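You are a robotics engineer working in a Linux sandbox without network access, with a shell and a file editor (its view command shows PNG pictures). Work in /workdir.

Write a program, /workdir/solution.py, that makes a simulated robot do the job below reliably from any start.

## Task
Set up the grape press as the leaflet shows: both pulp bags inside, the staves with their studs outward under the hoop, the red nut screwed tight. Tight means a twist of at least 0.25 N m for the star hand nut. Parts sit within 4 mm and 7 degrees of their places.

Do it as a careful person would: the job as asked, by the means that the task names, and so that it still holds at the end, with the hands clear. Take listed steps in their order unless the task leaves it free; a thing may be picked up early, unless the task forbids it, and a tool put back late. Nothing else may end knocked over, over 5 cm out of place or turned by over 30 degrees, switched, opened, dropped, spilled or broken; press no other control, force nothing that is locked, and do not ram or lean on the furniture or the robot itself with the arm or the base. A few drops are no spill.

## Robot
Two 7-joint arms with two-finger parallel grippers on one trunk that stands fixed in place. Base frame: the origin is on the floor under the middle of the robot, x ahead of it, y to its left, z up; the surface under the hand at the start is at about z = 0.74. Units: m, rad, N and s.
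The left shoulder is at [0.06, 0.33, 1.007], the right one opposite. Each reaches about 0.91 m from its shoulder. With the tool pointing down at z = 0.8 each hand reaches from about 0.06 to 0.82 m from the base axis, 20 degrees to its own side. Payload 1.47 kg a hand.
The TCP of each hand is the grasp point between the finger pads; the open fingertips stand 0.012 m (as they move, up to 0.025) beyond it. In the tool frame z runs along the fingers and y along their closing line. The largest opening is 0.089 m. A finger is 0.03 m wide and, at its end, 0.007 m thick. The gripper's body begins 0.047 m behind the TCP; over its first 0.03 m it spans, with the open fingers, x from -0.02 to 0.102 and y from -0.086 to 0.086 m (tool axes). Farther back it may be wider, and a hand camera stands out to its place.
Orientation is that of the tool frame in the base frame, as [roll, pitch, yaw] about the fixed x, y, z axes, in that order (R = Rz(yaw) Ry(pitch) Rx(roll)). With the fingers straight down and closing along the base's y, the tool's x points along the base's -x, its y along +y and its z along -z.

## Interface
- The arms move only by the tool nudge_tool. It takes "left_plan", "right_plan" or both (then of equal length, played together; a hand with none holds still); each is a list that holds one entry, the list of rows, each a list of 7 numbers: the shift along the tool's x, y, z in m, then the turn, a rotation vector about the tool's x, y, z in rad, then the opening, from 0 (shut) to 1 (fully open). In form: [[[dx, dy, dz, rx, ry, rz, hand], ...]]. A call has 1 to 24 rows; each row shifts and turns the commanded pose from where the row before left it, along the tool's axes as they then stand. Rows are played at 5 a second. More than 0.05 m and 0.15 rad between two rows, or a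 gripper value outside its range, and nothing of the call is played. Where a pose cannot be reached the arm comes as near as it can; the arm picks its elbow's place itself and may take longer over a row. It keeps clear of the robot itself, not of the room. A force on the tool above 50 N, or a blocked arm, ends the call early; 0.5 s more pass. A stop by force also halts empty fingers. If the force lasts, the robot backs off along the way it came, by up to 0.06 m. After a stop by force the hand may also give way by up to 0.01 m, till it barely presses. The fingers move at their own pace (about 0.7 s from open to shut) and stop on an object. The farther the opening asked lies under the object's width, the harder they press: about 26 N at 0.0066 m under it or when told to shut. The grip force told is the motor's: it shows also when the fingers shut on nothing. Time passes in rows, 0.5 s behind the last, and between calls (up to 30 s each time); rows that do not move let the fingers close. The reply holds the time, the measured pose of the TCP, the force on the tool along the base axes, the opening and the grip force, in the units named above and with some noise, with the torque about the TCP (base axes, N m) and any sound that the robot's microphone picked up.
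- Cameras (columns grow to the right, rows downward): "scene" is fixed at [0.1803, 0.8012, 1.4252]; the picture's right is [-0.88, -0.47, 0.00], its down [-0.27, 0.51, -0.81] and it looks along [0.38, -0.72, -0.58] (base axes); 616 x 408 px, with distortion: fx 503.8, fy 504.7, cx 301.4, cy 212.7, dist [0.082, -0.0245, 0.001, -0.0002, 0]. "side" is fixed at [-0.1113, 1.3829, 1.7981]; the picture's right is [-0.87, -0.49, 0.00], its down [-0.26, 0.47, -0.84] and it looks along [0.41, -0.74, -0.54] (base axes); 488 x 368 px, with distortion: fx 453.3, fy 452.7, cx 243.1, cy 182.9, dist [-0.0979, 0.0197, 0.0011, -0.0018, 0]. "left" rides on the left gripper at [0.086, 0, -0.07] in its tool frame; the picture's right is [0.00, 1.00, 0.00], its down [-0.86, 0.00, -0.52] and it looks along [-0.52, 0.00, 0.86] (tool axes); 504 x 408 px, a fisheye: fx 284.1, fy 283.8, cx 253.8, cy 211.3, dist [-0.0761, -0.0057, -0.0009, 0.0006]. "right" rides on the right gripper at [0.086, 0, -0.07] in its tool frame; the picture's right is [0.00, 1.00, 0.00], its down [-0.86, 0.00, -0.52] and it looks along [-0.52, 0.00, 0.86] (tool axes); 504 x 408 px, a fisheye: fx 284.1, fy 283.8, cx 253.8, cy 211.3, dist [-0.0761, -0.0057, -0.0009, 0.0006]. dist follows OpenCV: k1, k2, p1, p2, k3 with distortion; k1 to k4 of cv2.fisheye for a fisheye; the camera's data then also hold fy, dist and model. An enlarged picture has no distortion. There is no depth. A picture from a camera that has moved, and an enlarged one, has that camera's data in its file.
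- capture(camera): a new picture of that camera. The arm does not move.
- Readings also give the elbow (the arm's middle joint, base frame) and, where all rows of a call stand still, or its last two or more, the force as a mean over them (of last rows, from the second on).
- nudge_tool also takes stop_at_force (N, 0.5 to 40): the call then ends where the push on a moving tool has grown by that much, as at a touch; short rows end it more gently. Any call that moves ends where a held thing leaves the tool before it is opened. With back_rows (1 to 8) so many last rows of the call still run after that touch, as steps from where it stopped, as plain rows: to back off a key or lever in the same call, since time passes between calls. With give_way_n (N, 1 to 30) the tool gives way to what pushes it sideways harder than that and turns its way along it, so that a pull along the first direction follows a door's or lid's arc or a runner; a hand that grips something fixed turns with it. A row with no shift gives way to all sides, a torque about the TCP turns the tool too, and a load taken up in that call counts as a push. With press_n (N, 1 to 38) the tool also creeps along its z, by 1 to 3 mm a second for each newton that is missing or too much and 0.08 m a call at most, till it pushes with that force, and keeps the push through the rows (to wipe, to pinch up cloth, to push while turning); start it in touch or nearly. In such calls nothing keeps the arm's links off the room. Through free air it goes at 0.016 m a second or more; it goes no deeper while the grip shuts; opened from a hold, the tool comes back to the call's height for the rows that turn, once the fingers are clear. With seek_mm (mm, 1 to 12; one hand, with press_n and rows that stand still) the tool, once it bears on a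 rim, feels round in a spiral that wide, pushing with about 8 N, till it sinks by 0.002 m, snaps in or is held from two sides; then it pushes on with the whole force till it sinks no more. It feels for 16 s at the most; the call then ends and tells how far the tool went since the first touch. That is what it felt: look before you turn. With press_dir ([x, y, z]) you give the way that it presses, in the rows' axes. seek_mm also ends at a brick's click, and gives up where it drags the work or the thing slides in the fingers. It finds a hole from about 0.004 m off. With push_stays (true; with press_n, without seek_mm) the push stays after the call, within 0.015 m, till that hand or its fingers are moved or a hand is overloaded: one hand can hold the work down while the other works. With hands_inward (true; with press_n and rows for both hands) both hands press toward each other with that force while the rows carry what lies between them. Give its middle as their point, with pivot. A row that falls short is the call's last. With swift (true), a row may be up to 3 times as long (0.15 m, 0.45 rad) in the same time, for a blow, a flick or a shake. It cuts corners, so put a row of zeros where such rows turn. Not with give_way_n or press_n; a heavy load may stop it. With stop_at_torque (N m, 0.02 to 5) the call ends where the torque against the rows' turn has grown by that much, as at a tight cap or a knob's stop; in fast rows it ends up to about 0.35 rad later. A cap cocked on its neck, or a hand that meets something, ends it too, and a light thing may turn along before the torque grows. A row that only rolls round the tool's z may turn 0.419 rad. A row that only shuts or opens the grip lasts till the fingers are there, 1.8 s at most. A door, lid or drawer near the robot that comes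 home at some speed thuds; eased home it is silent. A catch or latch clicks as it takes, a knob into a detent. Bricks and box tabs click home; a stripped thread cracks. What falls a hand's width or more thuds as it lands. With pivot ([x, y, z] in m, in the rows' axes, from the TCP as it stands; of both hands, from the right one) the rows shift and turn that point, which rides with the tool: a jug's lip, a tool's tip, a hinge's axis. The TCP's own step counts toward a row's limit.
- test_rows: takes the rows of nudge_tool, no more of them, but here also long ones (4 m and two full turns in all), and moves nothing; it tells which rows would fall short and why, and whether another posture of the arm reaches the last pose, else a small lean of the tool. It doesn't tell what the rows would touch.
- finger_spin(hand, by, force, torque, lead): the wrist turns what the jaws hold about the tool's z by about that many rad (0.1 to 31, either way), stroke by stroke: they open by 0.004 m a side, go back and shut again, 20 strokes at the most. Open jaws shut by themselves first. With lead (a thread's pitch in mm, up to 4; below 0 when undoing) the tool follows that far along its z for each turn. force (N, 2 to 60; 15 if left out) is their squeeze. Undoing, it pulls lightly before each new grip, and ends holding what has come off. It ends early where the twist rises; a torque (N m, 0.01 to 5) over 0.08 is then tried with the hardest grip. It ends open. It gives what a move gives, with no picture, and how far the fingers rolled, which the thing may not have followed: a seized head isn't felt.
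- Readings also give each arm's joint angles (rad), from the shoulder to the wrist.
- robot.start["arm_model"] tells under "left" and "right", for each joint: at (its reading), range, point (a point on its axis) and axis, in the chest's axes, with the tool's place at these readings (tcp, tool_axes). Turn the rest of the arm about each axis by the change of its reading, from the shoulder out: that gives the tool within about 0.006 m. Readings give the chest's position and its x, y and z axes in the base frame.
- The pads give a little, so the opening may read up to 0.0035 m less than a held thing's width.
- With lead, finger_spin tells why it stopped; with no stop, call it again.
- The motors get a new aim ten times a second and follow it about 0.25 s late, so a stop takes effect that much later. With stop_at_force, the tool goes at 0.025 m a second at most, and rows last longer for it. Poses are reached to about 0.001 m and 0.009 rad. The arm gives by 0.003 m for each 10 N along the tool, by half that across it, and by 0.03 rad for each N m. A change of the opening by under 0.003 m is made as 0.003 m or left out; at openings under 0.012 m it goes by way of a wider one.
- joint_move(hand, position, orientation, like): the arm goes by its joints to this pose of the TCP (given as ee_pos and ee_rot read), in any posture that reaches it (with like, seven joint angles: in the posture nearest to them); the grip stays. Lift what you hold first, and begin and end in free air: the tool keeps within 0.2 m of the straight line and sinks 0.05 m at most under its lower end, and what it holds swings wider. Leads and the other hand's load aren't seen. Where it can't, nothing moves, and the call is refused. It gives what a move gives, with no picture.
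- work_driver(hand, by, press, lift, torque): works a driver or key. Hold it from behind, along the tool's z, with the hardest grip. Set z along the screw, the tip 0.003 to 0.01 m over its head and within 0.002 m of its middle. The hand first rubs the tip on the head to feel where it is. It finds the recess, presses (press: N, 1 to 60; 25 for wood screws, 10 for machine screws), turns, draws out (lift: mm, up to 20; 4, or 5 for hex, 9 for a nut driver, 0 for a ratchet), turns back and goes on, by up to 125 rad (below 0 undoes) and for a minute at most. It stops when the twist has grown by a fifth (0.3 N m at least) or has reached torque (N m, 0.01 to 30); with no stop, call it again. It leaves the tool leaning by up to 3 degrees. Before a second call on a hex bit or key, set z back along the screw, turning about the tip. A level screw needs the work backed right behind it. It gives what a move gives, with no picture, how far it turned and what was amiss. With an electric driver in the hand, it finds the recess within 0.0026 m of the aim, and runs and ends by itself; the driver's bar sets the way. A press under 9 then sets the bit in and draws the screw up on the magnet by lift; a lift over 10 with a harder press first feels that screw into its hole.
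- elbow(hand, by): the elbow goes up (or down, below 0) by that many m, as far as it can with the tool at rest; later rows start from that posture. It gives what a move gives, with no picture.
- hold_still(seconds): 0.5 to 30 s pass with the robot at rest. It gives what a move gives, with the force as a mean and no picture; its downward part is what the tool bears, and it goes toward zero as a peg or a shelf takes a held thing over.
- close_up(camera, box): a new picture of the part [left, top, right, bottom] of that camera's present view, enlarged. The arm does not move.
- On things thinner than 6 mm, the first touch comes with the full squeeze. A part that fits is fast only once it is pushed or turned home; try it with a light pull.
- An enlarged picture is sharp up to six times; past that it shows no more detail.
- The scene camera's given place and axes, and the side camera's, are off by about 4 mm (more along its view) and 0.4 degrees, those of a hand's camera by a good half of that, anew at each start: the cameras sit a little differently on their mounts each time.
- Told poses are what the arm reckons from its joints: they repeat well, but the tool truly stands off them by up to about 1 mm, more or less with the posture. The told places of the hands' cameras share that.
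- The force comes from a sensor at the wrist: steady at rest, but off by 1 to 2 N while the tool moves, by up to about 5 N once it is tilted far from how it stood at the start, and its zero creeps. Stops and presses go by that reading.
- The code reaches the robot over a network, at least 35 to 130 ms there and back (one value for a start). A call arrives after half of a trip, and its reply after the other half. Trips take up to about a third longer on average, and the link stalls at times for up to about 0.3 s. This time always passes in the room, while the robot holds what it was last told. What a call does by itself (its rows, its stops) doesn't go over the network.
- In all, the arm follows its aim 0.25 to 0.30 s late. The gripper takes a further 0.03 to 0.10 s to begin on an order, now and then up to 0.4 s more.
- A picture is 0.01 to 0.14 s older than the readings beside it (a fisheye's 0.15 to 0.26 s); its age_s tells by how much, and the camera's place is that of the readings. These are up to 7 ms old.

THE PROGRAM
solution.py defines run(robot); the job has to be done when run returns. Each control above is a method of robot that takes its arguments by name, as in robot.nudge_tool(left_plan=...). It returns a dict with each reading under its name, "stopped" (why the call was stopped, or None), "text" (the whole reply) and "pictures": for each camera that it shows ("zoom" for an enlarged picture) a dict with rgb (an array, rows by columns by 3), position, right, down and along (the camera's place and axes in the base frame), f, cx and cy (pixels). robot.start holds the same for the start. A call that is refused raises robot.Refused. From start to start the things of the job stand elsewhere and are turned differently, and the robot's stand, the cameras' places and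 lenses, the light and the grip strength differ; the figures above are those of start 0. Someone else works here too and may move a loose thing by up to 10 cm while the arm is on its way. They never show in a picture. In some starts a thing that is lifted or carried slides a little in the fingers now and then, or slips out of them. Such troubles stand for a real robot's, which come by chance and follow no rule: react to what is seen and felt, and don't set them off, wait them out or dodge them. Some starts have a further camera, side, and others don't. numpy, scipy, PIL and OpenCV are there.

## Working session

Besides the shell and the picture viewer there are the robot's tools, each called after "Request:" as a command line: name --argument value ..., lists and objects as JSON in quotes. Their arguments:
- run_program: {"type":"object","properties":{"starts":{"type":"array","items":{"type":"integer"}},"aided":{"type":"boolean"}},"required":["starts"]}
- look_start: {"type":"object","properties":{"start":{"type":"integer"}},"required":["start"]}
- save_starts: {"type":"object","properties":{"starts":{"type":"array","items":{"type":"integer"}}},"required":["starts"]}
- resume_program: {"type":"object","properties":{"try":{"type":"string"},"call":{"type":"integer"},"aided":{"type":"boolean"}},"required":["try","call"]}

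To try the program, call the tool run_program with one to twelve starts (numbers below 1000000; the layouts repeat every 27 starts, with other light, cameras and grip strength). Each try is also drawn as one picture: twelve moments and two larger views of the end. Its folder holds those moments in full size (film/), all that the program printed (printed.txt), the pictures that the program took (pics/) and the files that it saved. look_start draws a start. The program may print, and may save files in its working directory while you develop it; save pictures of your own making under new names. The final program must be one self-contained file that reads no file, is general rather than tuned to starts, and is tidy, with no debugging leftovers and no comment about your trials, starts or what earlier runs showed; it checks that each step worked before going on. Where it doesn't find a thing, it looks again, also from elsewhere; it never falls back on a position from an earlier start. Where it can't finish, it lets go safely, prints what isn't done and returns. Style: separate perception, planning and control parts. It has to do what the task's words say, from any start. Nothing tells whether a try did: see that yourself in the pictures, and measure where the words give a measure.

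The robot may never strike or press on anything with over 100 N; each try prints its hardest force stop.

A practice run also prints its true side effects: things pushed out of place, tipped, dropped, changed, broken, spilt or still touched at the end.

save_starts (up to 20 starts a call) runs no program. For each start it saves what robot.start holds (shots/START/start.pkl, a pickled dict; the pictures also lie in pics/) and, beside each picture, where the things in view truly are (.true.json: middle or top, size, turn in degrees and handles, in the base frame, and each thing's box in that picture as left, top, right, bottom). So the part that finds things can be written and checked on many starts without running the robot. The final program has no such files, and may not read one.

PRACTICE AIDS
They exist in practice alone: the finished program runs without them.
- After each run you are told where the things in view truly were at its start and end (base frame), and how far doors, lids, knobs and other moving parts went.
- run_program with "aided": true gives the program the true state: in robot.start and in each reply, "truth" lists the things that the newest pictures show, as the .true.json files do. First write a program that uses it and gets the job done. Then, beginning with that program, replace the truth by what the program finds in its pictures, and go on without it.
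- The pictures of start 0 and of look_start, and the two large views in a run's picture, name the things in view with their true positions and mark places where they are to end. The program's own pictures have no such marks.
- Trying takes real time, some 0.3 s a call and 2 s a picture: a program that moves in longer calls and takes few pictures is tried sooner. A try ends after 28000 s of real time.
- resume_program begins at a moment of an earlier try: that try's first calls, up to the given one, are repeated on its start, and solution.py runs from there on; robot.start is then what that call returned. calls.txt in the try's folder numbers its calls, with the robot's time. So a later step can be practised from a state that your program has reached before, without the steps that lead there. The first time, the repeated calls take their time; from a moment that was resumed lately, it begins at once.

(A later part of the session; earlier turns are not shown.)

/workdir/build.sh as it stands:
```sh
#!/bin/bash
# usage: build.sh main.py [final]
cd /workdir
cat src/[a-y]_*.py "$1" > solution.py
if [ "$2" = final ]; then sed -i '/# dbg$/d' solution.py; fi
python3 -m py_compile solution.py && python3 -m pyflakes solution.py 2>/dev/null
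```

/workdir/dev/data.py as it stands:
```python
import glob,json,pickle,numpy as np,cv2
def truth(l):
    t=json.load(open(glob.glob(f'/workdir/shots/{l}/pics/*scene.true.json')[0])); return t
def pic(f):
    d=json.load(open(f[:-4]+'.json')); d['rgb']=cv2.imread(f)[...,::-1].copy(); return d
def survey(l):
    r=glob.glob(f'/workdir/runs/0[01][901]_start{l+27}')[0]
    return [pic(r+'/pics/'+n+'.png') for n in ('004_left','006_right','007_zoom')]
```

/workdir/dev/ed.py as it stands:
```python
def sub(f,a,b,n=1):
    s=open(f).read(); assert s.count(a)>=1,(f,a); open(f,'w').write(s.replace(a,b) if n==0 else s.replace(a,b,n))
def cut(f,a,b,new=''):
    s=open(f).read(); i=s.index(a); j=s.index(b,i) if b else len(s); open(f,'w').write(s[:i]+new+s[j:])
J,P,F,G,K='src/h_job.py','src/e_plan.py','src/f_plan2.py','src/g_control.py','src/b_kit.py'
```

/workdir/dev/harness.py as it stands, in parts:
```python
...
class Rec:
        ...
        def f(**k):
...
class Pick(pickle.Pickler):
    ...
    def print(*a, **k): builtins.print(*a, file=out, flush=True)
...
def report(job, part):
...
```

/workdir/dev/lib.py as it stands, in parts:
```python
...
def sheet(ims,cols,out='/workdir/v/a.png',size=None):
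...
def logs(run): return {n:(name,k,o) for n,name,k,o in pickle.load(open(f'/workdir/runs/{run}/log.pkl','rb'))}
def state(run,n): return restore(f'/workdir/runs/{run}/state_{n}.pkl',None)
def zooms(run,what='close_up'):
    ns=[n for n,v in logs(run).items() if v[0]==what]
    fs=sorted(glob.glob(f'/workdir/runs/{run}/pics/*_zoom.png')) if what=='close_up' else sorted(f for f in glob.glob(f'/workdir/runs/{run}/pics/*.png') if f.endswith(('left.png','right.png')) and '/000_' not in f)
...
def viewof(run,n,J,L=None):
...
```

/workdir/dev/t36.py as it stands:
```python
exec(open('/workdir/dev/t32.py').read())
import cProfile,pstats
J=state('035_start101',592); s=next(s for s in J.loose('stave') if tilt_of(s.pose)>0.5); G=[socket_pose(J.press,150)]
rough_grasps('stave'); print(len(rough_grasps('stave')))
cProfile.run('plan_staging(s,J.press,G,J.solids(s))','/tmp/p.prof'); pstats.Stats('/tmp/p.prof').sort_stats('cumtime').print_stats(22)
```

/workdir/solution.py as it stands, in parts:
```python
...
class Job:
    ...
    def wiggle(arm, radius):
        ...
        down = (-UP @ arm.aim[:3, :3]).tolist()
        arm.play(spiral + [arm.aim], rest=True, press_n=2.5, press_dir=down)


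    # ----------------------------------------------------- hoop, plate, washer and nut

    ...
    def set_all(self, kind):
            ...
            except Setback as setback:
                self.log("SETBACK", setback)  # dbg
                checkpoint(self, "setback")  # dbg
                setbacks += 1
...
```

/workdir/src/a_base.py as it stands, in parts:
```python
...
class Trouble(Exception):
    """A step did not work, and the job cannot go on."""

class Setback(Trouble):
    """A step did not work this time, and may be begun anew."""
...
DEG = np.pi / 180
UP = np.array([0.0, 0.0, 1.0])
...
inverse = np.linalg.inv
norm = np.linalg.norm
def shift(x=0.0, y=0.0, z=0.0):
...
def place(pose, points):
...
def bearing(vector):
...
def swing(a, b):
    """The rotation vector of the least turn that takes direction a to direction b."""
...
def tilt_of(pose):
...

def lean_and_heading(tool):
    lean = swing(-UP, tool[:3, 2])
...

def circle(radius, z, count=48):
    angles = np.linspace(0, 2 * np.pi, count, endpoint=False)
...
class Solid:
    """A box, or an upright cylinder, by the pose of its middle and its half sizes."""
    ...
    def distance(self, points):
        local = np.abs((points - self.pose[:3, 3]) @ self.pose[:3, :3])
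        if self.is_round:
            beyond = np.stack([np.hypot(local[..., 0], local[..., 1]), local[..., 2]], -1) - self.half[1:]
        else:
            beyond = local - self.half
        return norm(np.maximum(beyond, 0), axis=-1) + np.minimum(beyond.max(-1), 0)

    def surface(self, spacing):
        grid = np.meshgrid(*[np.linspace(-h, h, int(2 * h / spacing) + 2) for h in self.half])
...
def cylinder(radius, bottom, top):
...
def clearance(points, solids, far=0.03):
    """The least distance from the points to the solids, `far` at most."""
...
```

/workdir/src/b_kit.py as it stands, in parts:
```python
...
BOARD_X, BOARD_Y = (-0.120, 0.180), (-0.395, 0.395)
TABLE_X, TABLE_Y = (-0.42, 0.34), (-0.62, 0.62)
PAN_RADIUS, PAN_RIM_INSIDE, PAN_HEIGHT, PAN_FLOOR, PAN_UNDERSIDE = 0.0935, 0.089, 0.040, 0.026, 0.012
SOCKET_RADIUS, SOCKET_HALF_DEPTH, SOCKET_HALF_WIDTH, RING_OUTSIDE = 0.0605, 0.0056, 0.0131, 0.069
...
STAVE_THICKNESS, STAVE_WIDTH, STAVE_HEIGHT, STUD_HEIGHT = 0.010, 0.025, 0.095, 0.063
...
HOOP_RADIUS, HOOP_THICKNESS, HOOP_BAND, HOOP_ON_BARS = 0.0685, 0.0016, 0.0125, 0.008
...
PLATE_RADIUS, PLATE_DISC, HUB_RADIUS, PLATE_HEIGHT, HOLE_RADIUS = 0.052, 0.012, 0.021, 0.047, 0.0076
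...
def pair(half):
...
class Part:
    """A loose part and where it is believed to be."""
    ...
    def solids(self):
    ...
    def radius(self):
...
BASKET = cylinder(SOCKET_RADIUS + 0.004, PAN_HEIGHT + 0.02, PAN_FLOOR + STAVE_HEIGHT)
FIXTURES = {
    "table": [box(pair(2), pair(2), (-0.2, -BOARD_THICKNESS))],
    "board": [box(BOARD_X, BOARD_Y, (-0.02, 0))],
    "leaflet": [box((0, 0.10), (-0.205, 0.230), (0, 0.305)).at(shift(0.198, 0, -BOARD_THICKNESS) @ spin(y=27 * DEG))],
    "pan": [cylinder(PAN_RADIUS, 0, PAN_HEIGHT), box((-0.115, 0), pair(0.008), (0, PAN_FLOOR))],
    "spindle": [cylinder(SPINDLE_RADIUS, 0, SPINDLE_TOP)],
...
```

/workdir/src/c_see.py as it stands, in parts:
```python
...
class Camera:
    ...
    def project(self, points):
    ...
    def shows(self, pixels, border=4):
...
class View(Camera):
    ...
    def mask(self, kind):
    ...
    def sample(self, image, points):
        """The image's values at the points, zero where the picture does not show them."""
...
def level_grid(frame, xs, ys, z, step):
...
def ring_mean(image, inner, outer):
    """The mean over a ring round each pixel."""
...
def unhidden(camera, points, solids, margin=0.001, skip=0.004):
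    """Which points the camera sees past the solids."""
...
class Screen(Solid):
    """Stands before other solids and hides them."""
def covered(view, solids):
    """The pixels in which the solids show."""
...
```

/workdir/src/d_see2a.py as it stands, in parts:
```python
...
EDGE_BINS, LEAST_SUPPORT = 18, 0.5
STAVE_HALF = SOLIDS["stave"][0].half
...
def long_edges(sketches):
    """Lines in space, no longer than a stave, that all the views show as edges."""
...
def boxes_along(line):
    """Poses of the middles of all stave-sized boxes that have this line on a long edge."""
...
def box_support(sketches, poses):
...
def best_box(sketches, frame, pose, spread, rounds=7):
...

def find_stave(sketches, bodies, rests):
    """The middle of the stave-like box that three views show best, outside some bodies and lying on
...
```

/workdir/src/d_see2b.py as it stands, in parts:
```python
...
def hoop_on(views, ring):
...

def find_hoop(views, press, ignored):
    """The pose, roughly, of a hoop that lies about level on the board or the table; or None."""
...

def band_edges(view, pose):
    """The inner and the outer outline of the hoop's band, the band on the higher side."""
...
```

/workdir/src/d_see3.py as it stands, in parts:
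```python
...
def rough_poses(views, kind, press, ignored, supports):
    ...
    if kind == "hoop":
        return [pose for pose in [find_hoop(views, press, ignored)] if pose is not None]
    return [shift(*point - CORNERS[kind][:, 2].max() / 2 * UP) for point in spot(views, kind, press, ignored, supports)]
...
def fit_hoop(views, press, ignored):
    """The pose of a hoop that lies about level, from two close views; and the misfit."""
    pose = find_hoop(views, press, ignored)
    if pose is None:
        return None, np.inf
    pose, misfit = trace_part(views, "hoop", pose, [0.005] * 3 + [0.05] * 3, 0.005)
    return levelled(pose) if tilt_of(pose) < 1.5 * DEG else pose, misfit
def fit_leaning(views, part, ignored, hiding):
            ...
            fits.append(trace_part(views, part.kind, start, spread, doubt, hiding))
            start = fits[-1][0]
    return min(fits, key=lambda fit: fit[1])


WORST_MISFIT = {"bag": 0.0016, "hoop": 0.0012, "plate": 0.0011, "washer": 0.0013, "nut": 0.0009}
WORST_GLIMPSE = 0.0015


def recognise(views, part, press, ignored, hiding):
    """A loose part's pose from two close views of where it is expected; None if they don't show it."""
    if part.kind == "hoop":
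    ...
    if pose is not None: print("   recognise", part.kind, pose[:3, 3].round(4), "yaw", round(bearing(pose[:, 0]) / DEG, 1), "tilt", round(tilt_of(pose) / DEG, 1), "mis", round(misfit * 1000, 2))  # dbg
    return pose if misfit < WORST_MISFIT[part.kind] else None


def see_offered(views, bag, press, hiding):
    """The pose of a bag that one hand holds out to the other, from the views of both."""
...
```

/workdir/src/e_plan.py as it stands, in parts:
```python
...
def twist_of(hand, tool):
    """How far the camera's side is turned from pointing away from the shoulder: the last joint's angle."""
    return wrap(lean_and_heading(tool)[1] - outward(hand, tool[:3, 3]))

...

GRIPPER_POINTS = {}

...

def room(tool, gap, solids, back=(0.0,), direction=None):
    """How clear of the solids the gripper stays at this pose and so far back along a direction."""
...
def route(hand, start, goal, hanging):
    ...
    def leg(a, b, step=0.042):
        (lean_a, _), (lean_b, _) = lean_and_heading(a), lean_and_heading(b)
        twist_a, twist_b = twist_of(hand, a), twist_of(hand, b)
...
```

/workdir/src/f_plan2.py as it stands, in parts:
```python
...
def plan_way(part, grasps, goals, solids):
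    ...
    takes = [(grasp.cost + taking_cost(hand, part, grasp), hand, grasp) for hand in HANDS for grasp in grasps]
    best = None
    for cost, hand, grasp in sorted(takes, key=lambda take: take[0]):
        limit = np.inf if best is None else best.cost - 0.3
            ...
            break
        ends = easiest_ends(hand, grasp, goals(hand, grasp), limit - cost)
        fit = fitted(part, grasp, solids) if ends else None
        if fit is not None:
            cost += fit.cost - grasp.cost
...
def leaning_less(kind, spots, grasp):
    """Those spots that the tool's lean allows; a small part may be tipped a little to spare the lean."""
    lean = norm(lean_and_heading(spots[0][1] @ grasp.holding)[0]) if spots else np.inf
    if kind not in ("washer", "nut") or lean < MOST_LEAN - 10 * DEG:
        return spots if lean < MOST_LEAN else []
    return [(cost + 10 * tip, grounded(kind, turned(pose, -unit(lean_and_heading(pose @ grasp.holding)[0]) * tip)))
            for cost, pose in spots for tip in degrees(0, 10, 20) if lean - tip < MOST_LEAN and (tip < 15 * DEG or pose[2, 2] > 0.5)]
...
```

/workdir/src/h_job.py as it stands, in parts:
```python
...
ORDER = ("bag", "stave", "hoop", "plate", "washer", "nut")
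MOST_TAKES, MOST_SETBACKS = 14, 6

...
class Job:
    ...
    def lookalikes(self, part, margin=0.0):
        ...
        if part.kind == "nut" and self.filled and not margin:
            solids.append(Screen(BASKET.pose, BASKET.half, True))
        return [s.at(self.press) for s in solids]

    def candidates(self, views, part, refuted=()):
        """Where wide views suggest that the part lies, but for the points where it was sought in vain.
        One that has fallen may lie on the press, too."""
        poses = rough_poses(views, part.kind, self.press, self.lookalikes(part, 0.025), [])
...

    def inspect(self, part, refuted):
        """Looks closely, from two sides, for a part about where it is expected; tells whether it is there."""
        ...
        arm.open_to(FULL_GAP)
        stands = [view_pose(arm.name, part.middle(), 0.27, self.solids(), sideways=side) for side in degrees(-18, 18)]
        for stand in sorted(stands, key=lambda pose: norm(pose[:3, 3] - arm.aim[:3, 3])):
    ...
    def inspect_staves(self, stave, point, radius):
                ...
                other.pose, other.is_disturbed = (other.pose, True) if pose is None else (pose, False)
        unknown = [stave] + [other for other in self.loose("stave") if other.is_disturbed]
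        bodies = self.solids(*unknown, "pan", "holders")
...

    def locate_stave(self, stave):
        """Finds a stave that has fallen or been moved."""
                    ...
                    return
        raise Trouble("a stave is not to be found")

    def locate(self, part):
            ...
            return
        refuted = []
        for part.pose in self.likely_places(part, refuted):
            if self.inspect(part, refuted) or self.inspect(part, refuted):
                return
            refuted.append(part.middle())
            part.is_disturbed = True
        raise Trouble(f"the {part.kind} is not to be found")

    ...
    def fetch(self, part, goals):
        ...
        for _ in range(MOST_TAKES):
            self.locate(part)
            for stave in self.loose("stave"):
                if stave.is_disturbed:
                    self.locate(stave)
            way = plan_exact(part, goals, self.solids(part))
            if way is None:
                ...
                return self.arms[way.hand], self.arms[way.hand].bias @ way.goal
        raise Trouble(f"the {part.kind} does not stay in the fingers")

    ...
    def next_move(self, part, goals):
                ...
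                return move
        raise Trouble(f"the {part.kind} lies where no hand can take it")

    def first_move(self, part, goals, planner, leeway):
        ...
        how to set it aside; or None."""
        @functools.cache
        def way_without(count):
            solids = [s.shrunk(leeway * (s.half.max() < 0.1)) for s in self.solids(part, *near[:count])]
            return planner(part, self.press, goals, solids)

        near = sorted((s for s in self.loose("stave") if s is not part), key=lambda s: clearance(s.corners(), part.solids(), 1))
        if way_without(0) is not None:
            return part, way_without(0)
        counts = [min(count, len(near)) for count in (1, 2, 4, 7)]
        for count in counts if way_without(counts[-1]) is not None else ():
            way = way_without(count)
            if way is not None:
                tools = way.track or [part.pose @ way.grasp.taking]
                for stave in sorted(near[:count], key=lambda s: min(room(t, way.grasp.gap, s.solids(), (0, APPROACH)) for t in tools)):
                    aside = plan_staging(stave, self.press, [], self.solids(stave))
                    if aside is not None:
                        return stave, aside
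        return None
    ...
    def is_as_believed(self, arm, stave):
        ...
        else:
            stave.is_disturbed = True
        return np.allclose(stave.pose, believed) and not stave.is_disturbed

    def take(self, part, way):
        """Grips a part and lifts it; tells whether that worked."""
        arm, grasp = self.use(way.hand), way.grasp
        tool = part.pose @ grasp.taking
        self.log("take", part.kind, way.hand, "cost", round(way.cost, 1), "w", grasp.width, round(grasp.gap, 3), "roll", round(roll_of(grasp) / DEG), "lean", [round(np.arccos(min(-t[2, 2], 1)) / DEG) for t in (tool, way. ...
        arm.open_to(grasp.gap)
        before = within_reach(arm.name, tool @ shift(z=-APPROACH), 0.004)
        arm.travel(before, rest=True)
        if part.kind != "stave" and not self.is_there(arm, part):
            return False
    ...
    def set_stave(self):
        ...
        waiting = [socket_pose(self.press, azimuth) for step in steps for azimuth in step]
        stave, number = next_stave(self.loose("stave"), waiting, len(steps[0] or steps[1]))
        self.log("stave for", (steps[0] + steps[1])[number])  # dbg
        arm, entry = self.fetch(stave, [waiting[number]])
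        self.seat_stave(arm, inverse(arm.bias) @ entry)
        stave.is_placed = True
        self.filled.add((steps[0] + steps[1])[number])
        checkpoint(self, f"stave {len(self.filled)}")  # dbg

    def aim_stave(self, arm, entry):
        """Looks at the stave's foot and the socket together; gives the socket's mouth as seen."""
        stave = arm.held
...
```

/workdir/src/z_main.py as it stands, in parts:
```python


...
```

```bash
cd /workdir && grep -n "lean_and_heading" src/*.py | cut -c1-150; python3 - <<'E'
exec(open('dev/ed.py').read())
A,S2,SB,S3='src/a_base.py','src/d_see2a.py','src/d_see2b.py','src/d_see3.py'
cut(A,'        local = np.abs((points - self.pose','    def surface(','''        local = np.abs((points - self.pose[:3, 3]) @ self.pose[:3, :3])
        x, y, z = local[..., 0], local[..., 1], local[..., 2]
        x, y = (np.hypot(x, y) - self.half[1], -1.0) if self.is_round else (x - self.half[0], y - self.half[1])
        z = z - self.half[2]
        outside = np.maximum(x, 0) ** 2 + np.maximum(y, 0) ** 2 + np.maximum(z, 0) ** 2
        return np.sqrt(outside) + np.minimum(np.maximum(np.maximum(x, y), z), 0)

''')
cut(A,'def lean_and_heading','def circle','''def lean_of(tool):
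    """The rotation vector by which the tool leans from pointing straight down."""
    return swing(-UP, tool[:3, 2])


def heading_of(tool):
    """The bearing of the camera's side, with the lean taken away."""
    return bearing(tool[:2, 0] + tool[:2, 2] * tool[2, 0] / (1 + 1e-9 - tool[2, 2]))


''')
sub(P,'lean_and_heading(tool)[1]','heading_of(tool)')
sub(P,'(lean_a, _), (lean_b, _) = lean_and_heading(a), lean_and_heading(b)','lean_a, lean_b = lean_of(a), lean_of(b)')
sub(F,'lean_and_heading(spots[0][1] @ grasp.holding)[0]','lean_of(spots[0][1] @ grasp.holding)')
sub(F,'lean_and_heading(pose @ grasp.holding)[0]','lean_of(pose @ grasp.holding)')
# only grasps with room are tried against the goals
sub(F,'''        ends = easiest_ends(hand, grasp, goals(hand, grasp), limit - cost)
        fit = fitted(part, grasp, solids) if ends else None
''','''        if clearance(place(part.pose @ grasp.taking, finger_ends(grasp.width)), near) < 0:
            continue
        ends = easiest_ends(hand, grasp, goals(hand, grasp), limit - cost)
        fit = fitted(part, grasp, solids) if ends else None
''')
sub(F,'''    best = None
    for cost, hand, grasp in sorted(takes''','''    best, near = None, [solid for solid in solids if solid.distance(part.middle()) < part.radius() + 0.02]
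    for cost, hand, grasp in sorted(takes''')
cut(P,'GRIPPER_POINTS = {}','def room(','''@functools.cache
def gripper_surface(notches):
    return np.vstack([s.surface(0.006 if s.half.max() < 0.02 else 0.012) for s in gripper_solids(notches * 0.002)])


def gripper_points(gap):
    return gripper_surface(round(gap / 0.002))


@functools.cache
def finger_ends(gap):
    """The few points of the gripper that most often have no room."""
    points = gripper_points(gap)
    return points[(points[:, 2] > points[:, 2].max() - 0.012) & (np.abs(points[:, 1]) > gap / 2 + 0.005)]


''')
# hoop finder: several places, on the wooden table too
cut(SB,'def find_hoop(','def band_edges(','''def find_hoops(views, press, ignored):
    """Poses, roughly, in which a hoop may lie about level on the board or the table; the likeliest first."""
    step, score, poses = 0.002, 0, []
    grid = level_grid(press, TABLE_X, TABLE_Y, HOOP_ON_BARS + HOOP_BAND / 2, step)
    for view in views:
        bright = view.sample(view.rgb.max(-1), grid) + 1
        around = cv2.morphologyEx(bright, cv2.MORPH_CLOSE, np.ones((7, 7), np.uint8))
        is_grey = (view.warm < 0.2) | (view.warm < cv2.blur(view.warm, (9, 9)) + 0.02) & (view.warm < 0.35)
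        line = np.minimum(1 - bright / around, 0.3) * view.sample(is_grey & ~covered(view, ignored), grid) * (bright > 2)
        score = np.maximum(score, ring_mean(line.astype(np.float32), HOOP_RADIUS / step - 1, HOOP_RADIUS / step + 1))
    while len(poses) < 3 and score.max() > 0.07:
        middle = grid[np.unravel_index(score.argmax(), score.shape)]
        poses.append(hoop_on(views, shift(*middle)))
        score = score * (norm(grid - middle, axis=-1) > 2 * HOOP_RADIUS)
    return poses


''')
sub(S3,'''        return [pose for pose in [find_hoop(views, press, ignored)] if pose is not None]''','''        return find_hoops(views, press, ignored)''')
sub(S3,'''    pose = find_hoop(views, press, ignored)
    if pose is None:
        return None, np.inf
    pose, misfit = trace_part(views, "hoop", pose,''','''    poses = find_hoops(views, press, ignored)
    if not poses:
        return None, np.inf
    pose, misfit = trace_part(views, "hoop", poses[0],''')
# plate: must show wood
sub(S3,'''            start = fits[-1][0]
    return min(fits, key=lambda fit: fit[1])
''','''            start = fits[-1][0]
    return min(fits, key=lambda fit: fit[1] + (part.kind == "plate" and not shows_wood(views, fit[0], hiding)))


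def shows_wood(views, plate, hiding):
    """Whether the face of a plate at this pose is in sight, and is of wood."""
    face = place(plate, np.vstack([circle(radius, PLATE_DISC, 24) for radius in (0.03, 0.04, 0.047)]))
    wood = np.concatenate([view.sample(view.mask("stave"), face[unhidden(view, face, hiding)]) for view in views])
    return wood.sum() > 0.65 * len(wood) + 8
''')
sub(S3,'''    return pose if misfit < WORST_MISFIT[part.kind] else None


def see_offered''','''    return pose if misfit < WORST_MISFIT[part.kind] and (part.kind != "plate" or shows_wood(views, pose, hiding)) else None


def see_offered''')
sub(J,'''            solids.append(Screen(BASKET.pose, BASKET.half, True))
''','''            solids.append(Screen(BASKET.pose, BASKET.half, True))
        if part.kind == "plate" and self.filled:
            solids.append(cylinder(RING_OUTSIDE + 0.003, PAN_HEIGHT, PAN_FLOOR + STAVE_HEIGHT + 0.002))
        if part.kind == "hoop":
            solids += FIXTURES["holders"]
''')
# a second look is from elsewhere
sub(J,'''    def inspect(self, part, refuted):''','''    def inspect(self, part, refuted, pitch):''')
sub(J,'''self.solids(), sideways=side) for side in degrees(-18, 18)]''','''self.solids(), 0, pitch, side) for side in degrees(-18, 18)]''')
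sub(J,'''            if self.inspect(part, refuted) or self.inspect(part, refuted):
                return
            refuted''','''            if self.inspect(part, refuted, SIGHT_ANGLE) or self.inspect(part, refuted, next(other_pitches)):
                return
            refuted''')
sub(J,'''        refuted = []
        for part.pose''','''        refuted, other_pitches = [], itertools.cycle(degrees(12, 38))
        for part.pose''')
# several staves at once
cut(S2,'def find_stave(','','''def runs_along_board(pose, press):
    """Whether a box, given by its middle, lies along one of the board's edges, which look much like a stave."""
    ends = place(inverse(press) @ pose, np.outer(pair(STAVE_HEIGHT / 2), UP))
    return any(np.ptp(along) < 0.003 and np.abs(along[0] - edges).min() < 0.025 for along, edges in zip(ends.T, (BOARD_X, BOARD_Y)))


def find_staves(sketches, press, bodies, rests):
    """The middles of the stave-like boxes that three views show, each with its support, the best first.
    They lie outside some bodies, and on something that they can rest on."""
    def is_outside(pose, solids, play):
        return clearance(place(pose, np.linspace(-0.04, 0.04, 17)[:, None] * UP), solids) > STAVE_HALF[0] - play

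    def can_lie(pose, play):
        return is_outside(pose, bodies, play) and clearance(Solid(pose, STAVE_HALF).surface(0.006), rests) < play

    def best_first(fits):
        return sorted(((pose, support - 0.12 * runs_along_board(pose, press)) for pose, support in fits), key=lambda fit: -fit[1])

    guesses, starts, found = [], [], []
    for line in long_edges(sketches):
        poses = boxes_along(line)
        support = box_support(sketches, poses)
        guesses.append((poses[support.argmax()], support.max()))
    for pose, _ in best_first(guesses):
        apart = np.array([norm((pose - other)[:3, 3]) for other in starts])
        if len(starts) < 14 and all(apart > 0.003) and (apart < 0.02).sum() < 6 and can_lie(pose, 0.005):
            starts.append(pose)
    for pose, support in best_first(best_box(sketches, pose, pose, [0.0012, 0.0012, 0.002, 0.025, 0.025, 0.1]) for pose in starts):
        if support > LEAST_SUPPORT and can_lie(pose, 0.0028) and is_outside(pose, [Solid(p, STAVE_HALF) for p, _ in found], 0.0028):
            found.append((pose, support))
    print("   boxes", len(guesses), [(round(float(s), 2), (p[:3, 3] * 1000).round().tolist()) for p, s in found])  # dbg
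    return found
''')
cut(J,'''        unknown = [stave] + [other''','    def locate_stave(','''        stave.is_disturbed = True
        unknown = [other for other in self.loose("stave") if other.is_disturbed]
        bodies = self.solids(*unknown, "pan", "holders")
        boxes = find_staves(sketches, self.press, bodies, self.solids(*unknown))
        sought = [other for other in unknown if other is stave or norm(other.middle() - point) < radius - 0.02]
        for other, middle in matched(sought, boxes):
            other.pose, other.is_disturbed = with_stud(views, middle, other.pose, bodies), False
            self.log("found stave", other.middle().round(4), "tilt", round(tilt_of(other.pose) / DEG), "stud", other.pose[:3, 0].round(2))  # dbg
            report(self, other)  # dbg
        return not stave.is_disturbed

''')
open(S2,'a').write('''

def matched(staves, boxes):
    """Pairs of a stave and the middle of a box that is clearly seen and near to where the stave was."""
    doubts = np.reshape([1.5 * norm(stave.middle() - middle[:3, 3]) - support for stave in staves for middle, support in boxes],
                        (len(staves), len(boxes)))
    return [(staves[row], boxes[column][0]) for row, column in zip(*linear_sum_assignment(doubts))]
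''')
# put off a stave that cannot be had now; patience
sub(J,'''        stave, number = next_stave(self.loose("stave"), waiting, len(steps[0] or steps[1]))
''','''        staves = [stave for stave in self.loose("stave") if not stave.is_put_off] or self.loose("stave")
        stave, number = next_stave(staves, waiting[:len(staves)], len(steps[0] or steps[1]))
''')
sub(J,'''        arm, entry = self.fetch(stave, [waiting[number]])
''','''        try:
            arm, entry = self.fetch(stave, [waiting[number]])
        except OutOfReach:
            if stave.is_put_off:
                raise
            stave.is_put_off = True
            return
''')
sub(A,'''class Setback(Trouble):''','''class OutOfReach(Trouble):
    """A part is not to be found, or cannot be taken, as things lie."""


class Setback(Trouble):''')
sub(J,'raise Trouble("a stave is not to be found")','raise OutOfReach("a stave is not to be found")')
sub(J,'raise Trouble(f"the {part.kind} is not to be found")','raise OutOfReach(f"the {part.kind} is not to be found")')
sub(J,'raise Trouble(f"the {part.kind} does not stay in the fingers")','raise OutOfReach(f"the {part.kind} does not stay in the fingers")')
sub(J,'raise Trouble(f"the {part.kind} lies where no hand can take it")','raise OutOfReach(f"the {part.kind} lies where no hand can take it")')
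sub(J,'''            self.locate(part)
            for stave in self.loose("stave"):
                if stave.is_disturbed:
                    self.locate(stave)
''','''            if self.link.readings["time_s"] > PATIENCE:
                raise Trouble("the job takes too long")
            self.locate(part)
            for stave in self.loose("stave"):
                if stave.is_disturbed and stave is not part and not stave.is_put_off:
                    self.inspect_staves(stave, stave.middle(), 0.11)
''')
sub(J,'MOST_TAKES, MOST_SETBACKS = 14, 6','MOST_TAKES, MOST_SETBACKS, PATIENCE = 14, 6, 3200')
E
./mk.sh dev/m_all.py; python3 dev/t36.py | sed -n 3,4p; cat dev/t30.py | head -40
```

```text
src/a_base.py:105:def lean_and_heading(tool):
src/e_plan.py:32:    return wrap(lean_and_heading(tool)[1] - outward(hand, tool[:3, 3]))
src/e_plan.py:105:        (lean_a, _), (lean_b, _) = lean_and_heading(a), lean_and_heading(b)
src/f_plan2.py:283:    lean = norm(lean_and_heading(spots[0][1] @ grasp.holding)[0]) if spots else np.inf
src/f_plan2.py:286:    return [(cost + 10 * tip, grounded(kind, turned(pose, -unit(lean_and_heading(pose @ grasp.holding)[0]) * tip)))

         1317389 function calls (1317155 primitive calls) in 2.802 seconds
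from lib import *
from t6 import data
import time, io, contextlib
for st in (54,55,59,62,67,69,70,77):
    J,D=data(st); out=[]; J.filled=set()
    J.parts=[p for p in J.parts if p.kind=='stave']
    T=[t for t in truth(st%27)['things'] if 'bag' in t['name']]
    for k,p,V in D:
        part=Part(k,shift(*p[:2],MAT_Z)); b=io.StringIO()
        with contextlib.redirect_stdout(b): pose=recognise(V,part,J.press,J.lookalikes(part),J.solids(part,'table','board'))
        if pose is None: out.append(f'{k} NONE'); continue
        part.pose=pose; s=f"{k} t{tilt_of(pose)/DEG:.0f} m{b.getvalue().split()[-1]} z{part.corners()[:,2].min():.3f}"
        if k=='bag': s+=f" e{min(norm(t['centre']-part.middle()) for t in T)*1000:.1f}"
        out.append(s)
    print(st,' | '.join(out))
```

```bash
cd /workdir && python3 - <<'E'
exec(open('dev/ed.py').read())
sub(J,'''        raise OutOfReach("a stave is not to be found")''','''        stave.pose = shift(*expected[:2], -1)
        raise OutOfReach("a stave is not to be found")''')
E
cat > dev/t37.py <<'E'
exec(open('/workdir/dev/lib.py').read())
def rec(run,st,kind,ns,at=None):
    J=state(run,st); L=logs(run); p=next(q for q in J.parts if q.kind==kind and not q.is_placed)
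    if at is not None: p.pose=shift(*at)
    r=recognise([viewof(run,n,J,L) for n in ns],p,J.press,J.lookalikes(p),J.solids(p,'table','board')); print(run,kind,ns,'->',None if r is None else r[:3,3].round(3))
def cand(run,st,kind,ns):
    J=state(run,st); L=logs(run); p=next(q for q in J.parts if q.kind==kind and not q.is_placed)
    print(run,kind,'cand',[c[:3,3].round(3).tolist() for c in J.candidates([viewof(run,n,J,L) for n in ns],p)])
rec('035_start101',789,'washer',(802,804),(0.707,-0.206,0.758))
cand('035_start101',765,'plate',(767,)); cand('035_start70',796,'plate',(799,)); cand('035_start70',673,'hoop',(696,697))
rec('035_start101',765,'plate',(768,770),(0.662,-0.073,0.834)); rec('035_start70',796,'plate',(800,802),(0.671,0.122,0.833))
for run in ('033_start83','033_start93','033_start115','033_start125','033_start89','033_start121','032_start70','032_start104'):
    st=min(int(f.split('_')[-1][:-4]) for f in glob.glob(f'/workdir/runs/{run}/state_*')); J=state(run,st); L=logs(run)
    ns=sorted(zooms(run,'capture'))[2:4]; V=[viewof(run,n,J,L) for n in ns]
    print(run,{k:[place(inverse(J.press),c[:3,3])[:2].round(2).tolist() for c in J.candidates(V,Part(k,shift(z=-1)))] if False else [place(inverse(J.press),c[:3,3])[:2].round(2).tolist() for c in rough_poses(V,k,J.press,J.lookalikes(Part(k,np.eye(4)),0.025),[])] for k in ('hoop','washer')})
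E
(cd dev && python3 t30.py > /tmp/t30.txt 2>&1 &) ; time python3 dev/t37.py 2>&1 | cut -c1-200; sleep 20; cat /tmp/t30.txt | cut -c1-220
```

```text
   recognise washer [ 0.7069 -0.2055  0.7582] yaw 1.3 tilt 21.8 mis 0.0
035_start101 washer (802, 804) -> [ 0.707 -0.206  0.758]
035_start101 plate cand [[0.76, -0.214, 0.752]]
035_start70 plate cand [[0.726, 0.039, 0.752]]
035_start70 hoop cand [[0.658, 0.024, 0.76], [0.272, -0.08, 0.76], [0.584, 0.376, 0.76], [0.756, -0.031, 0.76]]
   recognise plate [ 0.6539 -0.0737  0.7898] yaw 60.2 tilt 1.2 mis 0.56
035_start101 plate (768, 770) -> None
   recognise plate [0.725  0.0383 0.7793] yaw -88.7 tilt 33.3 mis 0.22
035_start70 plate (800, 802) -> None
033_start83 {'hoop': [[-0.03, -0.24], [-0.35, 0.1], [-0.35, -0.5]], 'washer': [[0.18, -0.37]]}
033_start93 {'hoop': [[-0.03, -0.24], [-0.36, -0.0], [-0.37, 0.55]], 'washer': [[0.09, -0.25]]}
033_start115 {'hoop': [[-0.03, -0.24], [-0.35, -0.07], [-0.36, 0.55]], 'washer': [[0.23, -0.25]]}
033_start125 {'hoop': [[-0.04, -0.24], [-0.36, 0.45], [-0.37, -0.09]], 'washer': [[0.18, -0.34]]}
033_start89 {'hoop': [[-0.04, -0.24], [-0.34, 0.13], [-0.37, -0.42]], 'washer': [[0.18, -0.24]]}
033_start121 {'hoop': [[-0.03, -0.24], [-0.37, 0.04], [-0.36, -0.48]], 'washer': [[0.09, -0.37]]}
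032_start70 {'hoop': [[-0.03, -0.24], [-0.36, 0.43], [-0.36, -0.17]], 'washer': [[0.04, -0.46], [0.11, -0.16]]}
032_start104 {'hoop': [[-0.04, -0.24], [-0.36, -0.02], [-0.35, 0.57]], 'washer': [[0.15, -0.41]]}
54 bag t0 m0.22 z0.753 e1.1 | bag t74 m0.31 z0.736 e3.8 | plate t0 m0.17 z0.752 | washer t0 m0.05 z0.754 | nut t32 m0.23 z0.742 | hoop t0 m0.59 z0.761
55 bag t13 m0.26 z0.742 e1.4 | bag t0 m0.26 z0.753 e1.5 | plate t0 m0.06 z0.752 | washer t43 m0.03 z0.740 | nut t0 m0.15 z0.751 | hoop t0 m0.4 z0.760
59 bag t0 m0.25 z0.753 e1.7 | bag t89 m0.61 z0.738 e2.4 | plate t0 m0.14 z0.752 | washer t0 m0.16 z0.752 | nut t0 m0.37 z0.740 | hoop t0 m0.55 z0.761
62 bag t0 m0.86 z0.752 e1.8 | bag t15 m0.34 z0.743 e2.5 | plate t0 m0.35 z0.753 | washer t0 m0.2 z0.752 | nut t32 m0.26 z0.742 | hoop t0 m0.51 z0.760
67 bag t0 m0.27 z0.752 e1.2 | bag t90 m0.42 z0.738 e2.2 | plate t0 m0.1 z0.752 | washer t0 m0.2 z0.753 | nut t7 m0.38 z0.740 | hoop t0 m0.47 z0.760
69 bag t0 m0.23 z0.754 e1.8 | bag t0 m0.2 z0.753 e1.2 | plate t0 m0.07 z0.752 | washer t35 m0.02 z0.740 | nut t0 m0.46 z0.740 | hoop t0 m0.54 z0.760
70 bag t0 m0.24 z0.752 e0.7 | bag t0 m0.33 z0.754 e1.7 | plate t0 m0.1 z0.753 | washer t0 m0.85 z0.739 | nut t0 m0.2 z0.753 | hoop t0 m0.57 z0.761
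77 bag t10 m0.27 z0.743 e1.8 | bag t0 m0.35 z0.754 e2.4 | plate t0 m0.1 z0.753 | washer t42 m0.37 z0.739 | nut t31 m0.21 z0.740 | hoop t0 m0.55 z0.760
real	0m13.010s
user	0m12.590s
sys	0m0.223s
```

```bash
cd /workdir && python3 - <<'E'
exec(open('dev/ed.py').read())
S3='src/d_see3.py'
sub(S3,'''    wood = np.concatenate([view.sample(view.mask("stave"), face[unhidden(view, face, hiding)]) for view in views])
''','''    wood = np.concatenate([view.sample(view.mask("stave"), face[unhidden(view, face, hiding) & view.shows(view.project(face))])
                           for view in views])
''')
exec(open('/workdir/dev/lib.py').read())
run='035_start70'; J=state(run,673); L=logs(run); p=J.loose('hoop')[0]; ims=[]
ignored=J.lookalikes(p,0.025); step=.002
grid = level_grid(J.press, TABLE_X, TABLE_Y, HOOP_ON_BARS + HOOP_BAND / 2, step)
for n in (696,697):
    view=viewof(run,n,J,L)
    bright = view.sample(view.rgb.max(-1), grid) + 1
    around = cv2.morphologyEx(bright, cv2.MORPH_CLOSE, np.ones((7, 7), np.uint8))
    is_grey = (view.warm < 0.2) | (view.warm < cv2.blur(view.warm, (9, 9)) + 0.02) & (view.warm < 0.35)
    line = np.minimum(1 - bright / around, 0.3) * view.sample(is_grey & ~covered(view, ignored), grid) * (bright > 2)
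    sc=ring_mean(line.astype(np.float32), HOOP_RADIUS / step - 1, HOOP_RADIUS / step + 1)
    near=norm(grid[...,:2]-(0.40,0.347),axis=-1)<0.03; print(sc.max(),sc[near].max())
    ims+=[cv2.cvtColor((x*800).clip(0,255).astype(np.uint8),cv2.COLOR_GRAY2BGR) for x in (line,sc*2)]
sheet(ims,4,size=400)
E
```

```text
0.08963657 0.0012755197
0.08831003 0.0011287207
```

View /workdir/v/a.png

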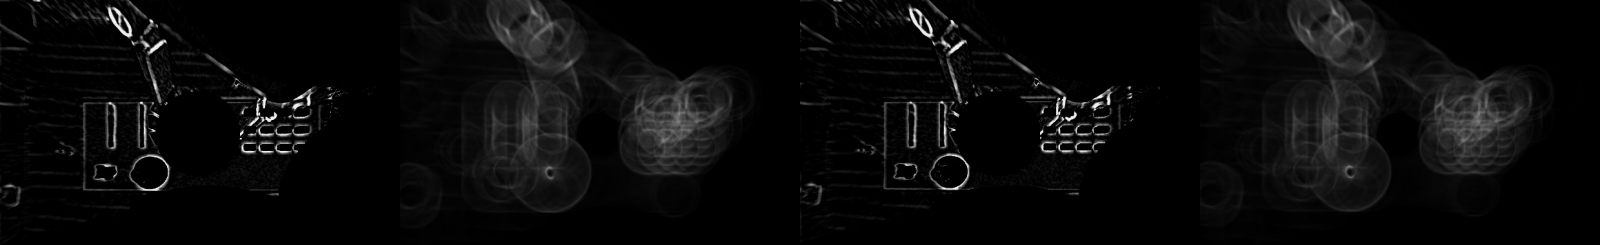

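```bash
cd /workdir && python3 - <<'E'
exec(open('dev/ed.py').read())
sub('dev/lib.py',"if v[0]==what]","if v[0]==what and v[1]['camera']!='scene']")
E
python3 dev/t37.py 2>&1 | cut -c1-200 | head -10; sed -n 1,30p dev/t28.py | cut -c1-200; sed -n 1,20p dev/t29.py | cut -c1-200
```

```text
   recognise washer [ 0.7069 -0.2055  0.7582] yaw 1.3 tilt 21.8 mis 0.0
035_start101 washer (802, 804) -> [ 0.707 -0.206  0.758]
035_start101 plate cand [[0.765, -0.225, 0.752]]
035_start70 plate cand [[0.731, 0.031, 0.752]]
035_start70 hoop cand [[0.418, 0.321, 0.76], [0.295, 0.558, 0.76], [0.298, 0.034, 0.76]]
   recognise plate [ 0.6539 -0.0737  0.7898] yaw 60.2 tilt 1.2 mis 0.56
035_start101 plate (768, 770) -> None
   recognise plate [0.725  0.0383 0.7793] yaw -88.7 tilt 33.3 mis 0.22
035_start70 plate (800, 802) -> [0.725 0.038 0.779]
033_start83 {'hoop': [[-0.03, -0.24], [-0.35, 0.1], [-0.35, -0.5]], 'washer': [[0.18, -0.37]]}
exec(open('/workdir/dev/lib.py').read())
import time
ims=[]
for run,st,ns in (('032_start104',158,(161,163)),('032_start104',158,(166,168)),('032_start70',217,(221,223)),('032_start70',217,(226,228)),('032_start104',136,(147,149)),('032_start70',196,(205,207))
    J=state(run,st); L=logs(run); vs=[viewof(run,n,J,L) for n in ns]
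    part,=J.loose('plate'); t=time.time()
    if st in (158,217): part.pose=shift(*part.pose[:2,3],MAT_Z)
    pose=recognise(vs,part,J.press,J.lookalikes(part),J.solids(part,'table','board')); print(time.time()-t)
    if pose is not None: ims+= [dots(v,place(pose,rim_edges(v,'plate',pose)[:,:3])) for v in vs[:1]]
sheet(ims,3,size=360)
exec(open('/workdir/dev/lib.py').read())
import time
ims=[]
for run,st,ns,kind in (('032_start104',211,(214,216),'hoop'),('032_start104',211,(219,221),'hoop'),('032_start70',291,(295,297),'hoop'),('032_start104',158,(161,163),'plate'),('032_start70',217,(221,2
    J=state(run,st); L=logs(run); vs=[viewof(run,n,J,L) for n in ns]
    part,=J.loose(kind); t=time.time()
    if kind=='hoop':
        rings=find_rings(vs,[dark_lines(v,J.lookalikes(part),0.014*v.focal[0]/0.27) for v in vs],HOOP_RADIUS,part.middle())
        starts=[hoop_on(vs,r) for r in rings]
    else:
        starts=[r@shift(z=-PLATE_DISC) for r in find_rings(vs,[outlines_image(v) for v in vs],PLATE_RADIUS,part.middle())]
    t1=time.time()-t
    fits=[trace_part(vs,kind,s,[0.005]*3+[0.1]*3,0.005) for s in starts]
    print(kind,round(t1,1),[(round(tilt_of(s)/DEG),round(tilt_of(p)/DEG),round(m*1000,2)) for s,(p,m) in zip(starts,fits)])
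    pose=min(fits,key=lambda f:f[1])[0]; print(Part(kind,pose).middle().round(4), bearing(pose[:,0])/DEG)
    ims+= [dots(v,place(pose,np.vstack([e for e,_ in telling_edges(v,kind,pose)])[:,:3])) for v in vs[:1]]
sheet(ims,3,size=420)
```

```bash
cd /workdir && cat > dev/t38.py <<'E'
exec(open('/workdir/dev/lib.py').read())
class Fake:
    def __init__(s,views): s.v=list(views); s.aim=np.eye(4)
    def open_to(s,g): pass
    def travel(s,*a,**k): pass
    def zoom(s,*a): return s.v.pop(0)
Job.log=lambda s,*w: print(*w)
def go(run,st,ns,pick):
    J=state(run,st); L=logs(run); f=Fake([viewof(run,n,J,L) for n in ns]); J.use=lambda h:f
    s=pick(J); t=time.time(); print(run,ns,s.middle().round(3)); print('  ->',J.inspect_staves(s,s.middle()*(1,1,0)+0.777*UP,0.11),round(time.time()-t))
dist=lambda J:next(s for s in J.loose('stave') if s.is_disturbed)
go('035_start104',554,(560,562,564),lambda J:J.parts[10])
go('035_start101',411,(413,415,417),dist)
go('035_start101',577,(580,582,585),dist)
go('035_start104',466,sorted(n for n in zooms('035_start104') if n>466)[:3],lambda J:J.parts[4])
E
(python3 dev/t28.py 2>&1 | grep -v "^[0-9]" | cut -c1-120 > /tmp/t28.txt &); python3 dev/t38.py 2>&1 | grep -v "stud \[np\|settle" | cut -c1-200; sleep 15; cat /tmp/t28.txt
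```

```text
035_start104 (560, 562, 564) [0.688 0.261 0.8  ]
   boxes 203 [(0.85, [685.0, 222.0, 797.0]), (0.78, [691.0, 260.0, 802.0])]
found stave [0.6848 0.2216 0.7974] tilt 44 stud [-1.   -0.07 -0.07]
  -> True 25
035_start101 (413, 415, 417) [0.65  0.042 0.981]
   boxes 260 [(0.73, [694.0, 22.0, 756.0])]
found stave [0.6942 0.0223 0.7564] tilt 89 stud [-0.03 -0.25  0.97]
  -> True 31
035_start101 (580, 582, 585) [0.559 0.095 0.952]
   boxes 226 [(0.76, [607.0, 173.0, 764.0])]
found stave [0.6069 0.1726 0.7643] tilt 91 stud [ 0.63 -0.02 -0.78]
  -> True 28
035_start104 [468, 471, 473] [0.851 0.159 0.753]
   boxes 64 []
  -> False 12
   recognise plate [ 0.7206 -0.1068  0.779 ] yaw -15.0 tilt 32.5 mis 0.14
   recognise plate [ 0.721  -0.1069  0.7785] yaw 6.9 tilt 32.4 mis 0.02
   recognise plate [0.7288 0.0344 0.778 ] yaw -95.2 tilt 31.1 mis 0.05
   recognise plate [0.7289 0.0344 0.7775] yaw -92.7 tilt 31.5 mis 0.49
   recognise plate [ 0.7668 -0.1728  0.7518] yaw -134.3 tilt 0.0 mis 0.15
   recognise plate [ 0.7695 -0.0293  0.7515] yaw 179.6 tilt 0.0 mis 0.1
```

```bash
cd /workdir && python3 - <<'E'
exec(open('dev/ed.py').read())
sub('src/d_see2a.py','[1.5 * norm(stave.middle()','[3 * norm(stave.middle()')
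sub(J,'norm(other.middle() - point) < radius - 0.02]','norm((other.middle() - point)[:2]) < radius - 0.02]')
sub(J,'''                self.log("SETBACK", setback)  # dbg
''','''                print(f"Setback: {setback}.")
                self.log("SETBACK", setback)  # dbg
''')
sub(J,'''        except OutOfReach:
            if stave.is_put_off:
                raise
''','''        except OutOfReach as trouble:
            if stave.is_put_off:
                raise
            print(f"Put off till the end: {trouble}.")
''')
sub(J,'''press_n=2.5, press_dir=down)


''','''press_n=2.5, press_dir=down)

''')
E
./build.sh src/z_main.py final; python3 - <<'E'
import ast,re,collections
s=open('/workdir/solution.py').read(); t=ast.parse(s)
names=[n.name for n in ast.walk(t) if isinstance(n,(ast.FunctionDef,ast.ClassDef))]
names+=[x.id for n in t.body if isinstance(n,ast.Assign) for tg in n.targets for x in ast.walk(tg) if isinstance(x,ast.Name)]
names+=[a.asname or a.name for n in t.body if isinstance(n,(ast.Import,ast.ImportFrom)) for a in n.names]
print('unused',[n for n in set(names) if len(re.findall(r'\b'+re.escape(n)+r'\b',s))<2])
import builtins
defined=set(names)|set(dir(builtins))|{x.id for x in ast.walk(t) if isinstance(x,ast.Name) and isinstance(x.ctx,ast.Store)}|{a.arg for x in ast.walk(t) if isinstance(x,ast.arguments) for a in x.args+x.kwonlyargs+[v for v in (x.vararg,x.kwarg) if v]}|{h.name for h in ast.walk(t) if isinstance(h,ast.ExceptHandler)}
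print('undefined',{x.id for x in ast.walk(t) if isinstance(x,ast.Name)}-defined)
print(len(s.splitlines()), max(map(len,s.splitlines())), sum(len(l)>130 for l in s.splitlines()))
E
grep -n "print(\|self.log\|checkpoint\|report(" solution.py | cut -c1-140; sed -n 1,40p solution.py; sed -n '/^def fit_outline/,/^def find_press/p' solution.py | grep -n '"""\|#' | cut -c1-170
```

```text
unused ['run', 'ConvexHull', 'BAG_LENGTH']
undefined set()
2512 146 19
2357:            print(f"Put off till the end: {trouble}.")
2470:                print(f"Setback: {setback}.")
2505:        print("The press is set up.")
2508:        print(f"Stopped: {trouble}. Not in place: {', '.join(left)}.")
2512:        print(f"The hands are not clear: {trouble}.")
"""Sets up the grape press: pulp bags, staves, hoop, plate, washer and star nut.

The parts of this file, in order: geometry, the kit, perception, planning, control, the job.
Poses are 4 x 4 matrices in the robot's base frame; units are m, rad, N and s.
"""
import collections
import copy
import functools
import itertools

import cv2
import numpy as np
from scipy.ndimage import map_coordinates
from scipy.optimize import least_squares, linear_sum_assignment
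from scipy.spatial import ConvexHull
from scipy.spatial.transform import Rotation


class Trouble(Exception):
    """A step did not work, and the job cannot go on."""


class OutOfReach(Trouble):
    """A part is not to be found, or cannot be taken, as things lie."""


class Setback(Trouble):
    """A step did not work this time, and may be begun anew."""


# ======================================================================================
# Geometry
# ======================================================================================

DEG = np.pi / 180
UP = np.array([0.0, 0.0, 1.0])
FINGERS_DOWN = np.diag([1.0, -1.0, -1.0, 1.0])
inverse = np.linalg.inv
norm = np.linalg.norm

2:    """Fits a body, made of convex pieces, to lines of sight that graze it, given with their views.
6:    """
33:# ------------------------------------------------------------------------------- edges
34:# An edge is a row of six numbers: a point and the edge's direction there. Seen from
35:# the camera, the side on which the chosen colour measure is higher lies to its right.
49:    """The outline that a box of a body shows in a view, the box on its higher side."""
68:    """The outline that a body made of convex pieces shows in a view, the body on its higher side."""
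85:    """Looks across each edge for the steepest step: a rise in a grey image, any change in a coloured one."""
105:    """Finds the numbers for which predicted edges lie on those in the images.
109:    """
132:    """Fits a body's pose to its edges (a set for each view, in the body's frame).
133:    `spread` is along and about the axes of a frame, by default the body's own."""
142:    """Search widths in pixels that narrow down from a doubt given in m."""
147:# ------------------------------------------------------------------------------ the pan
150:    """The sockets' mouths, the outside of their ring and the rim; the tops are the brighter red."""
```

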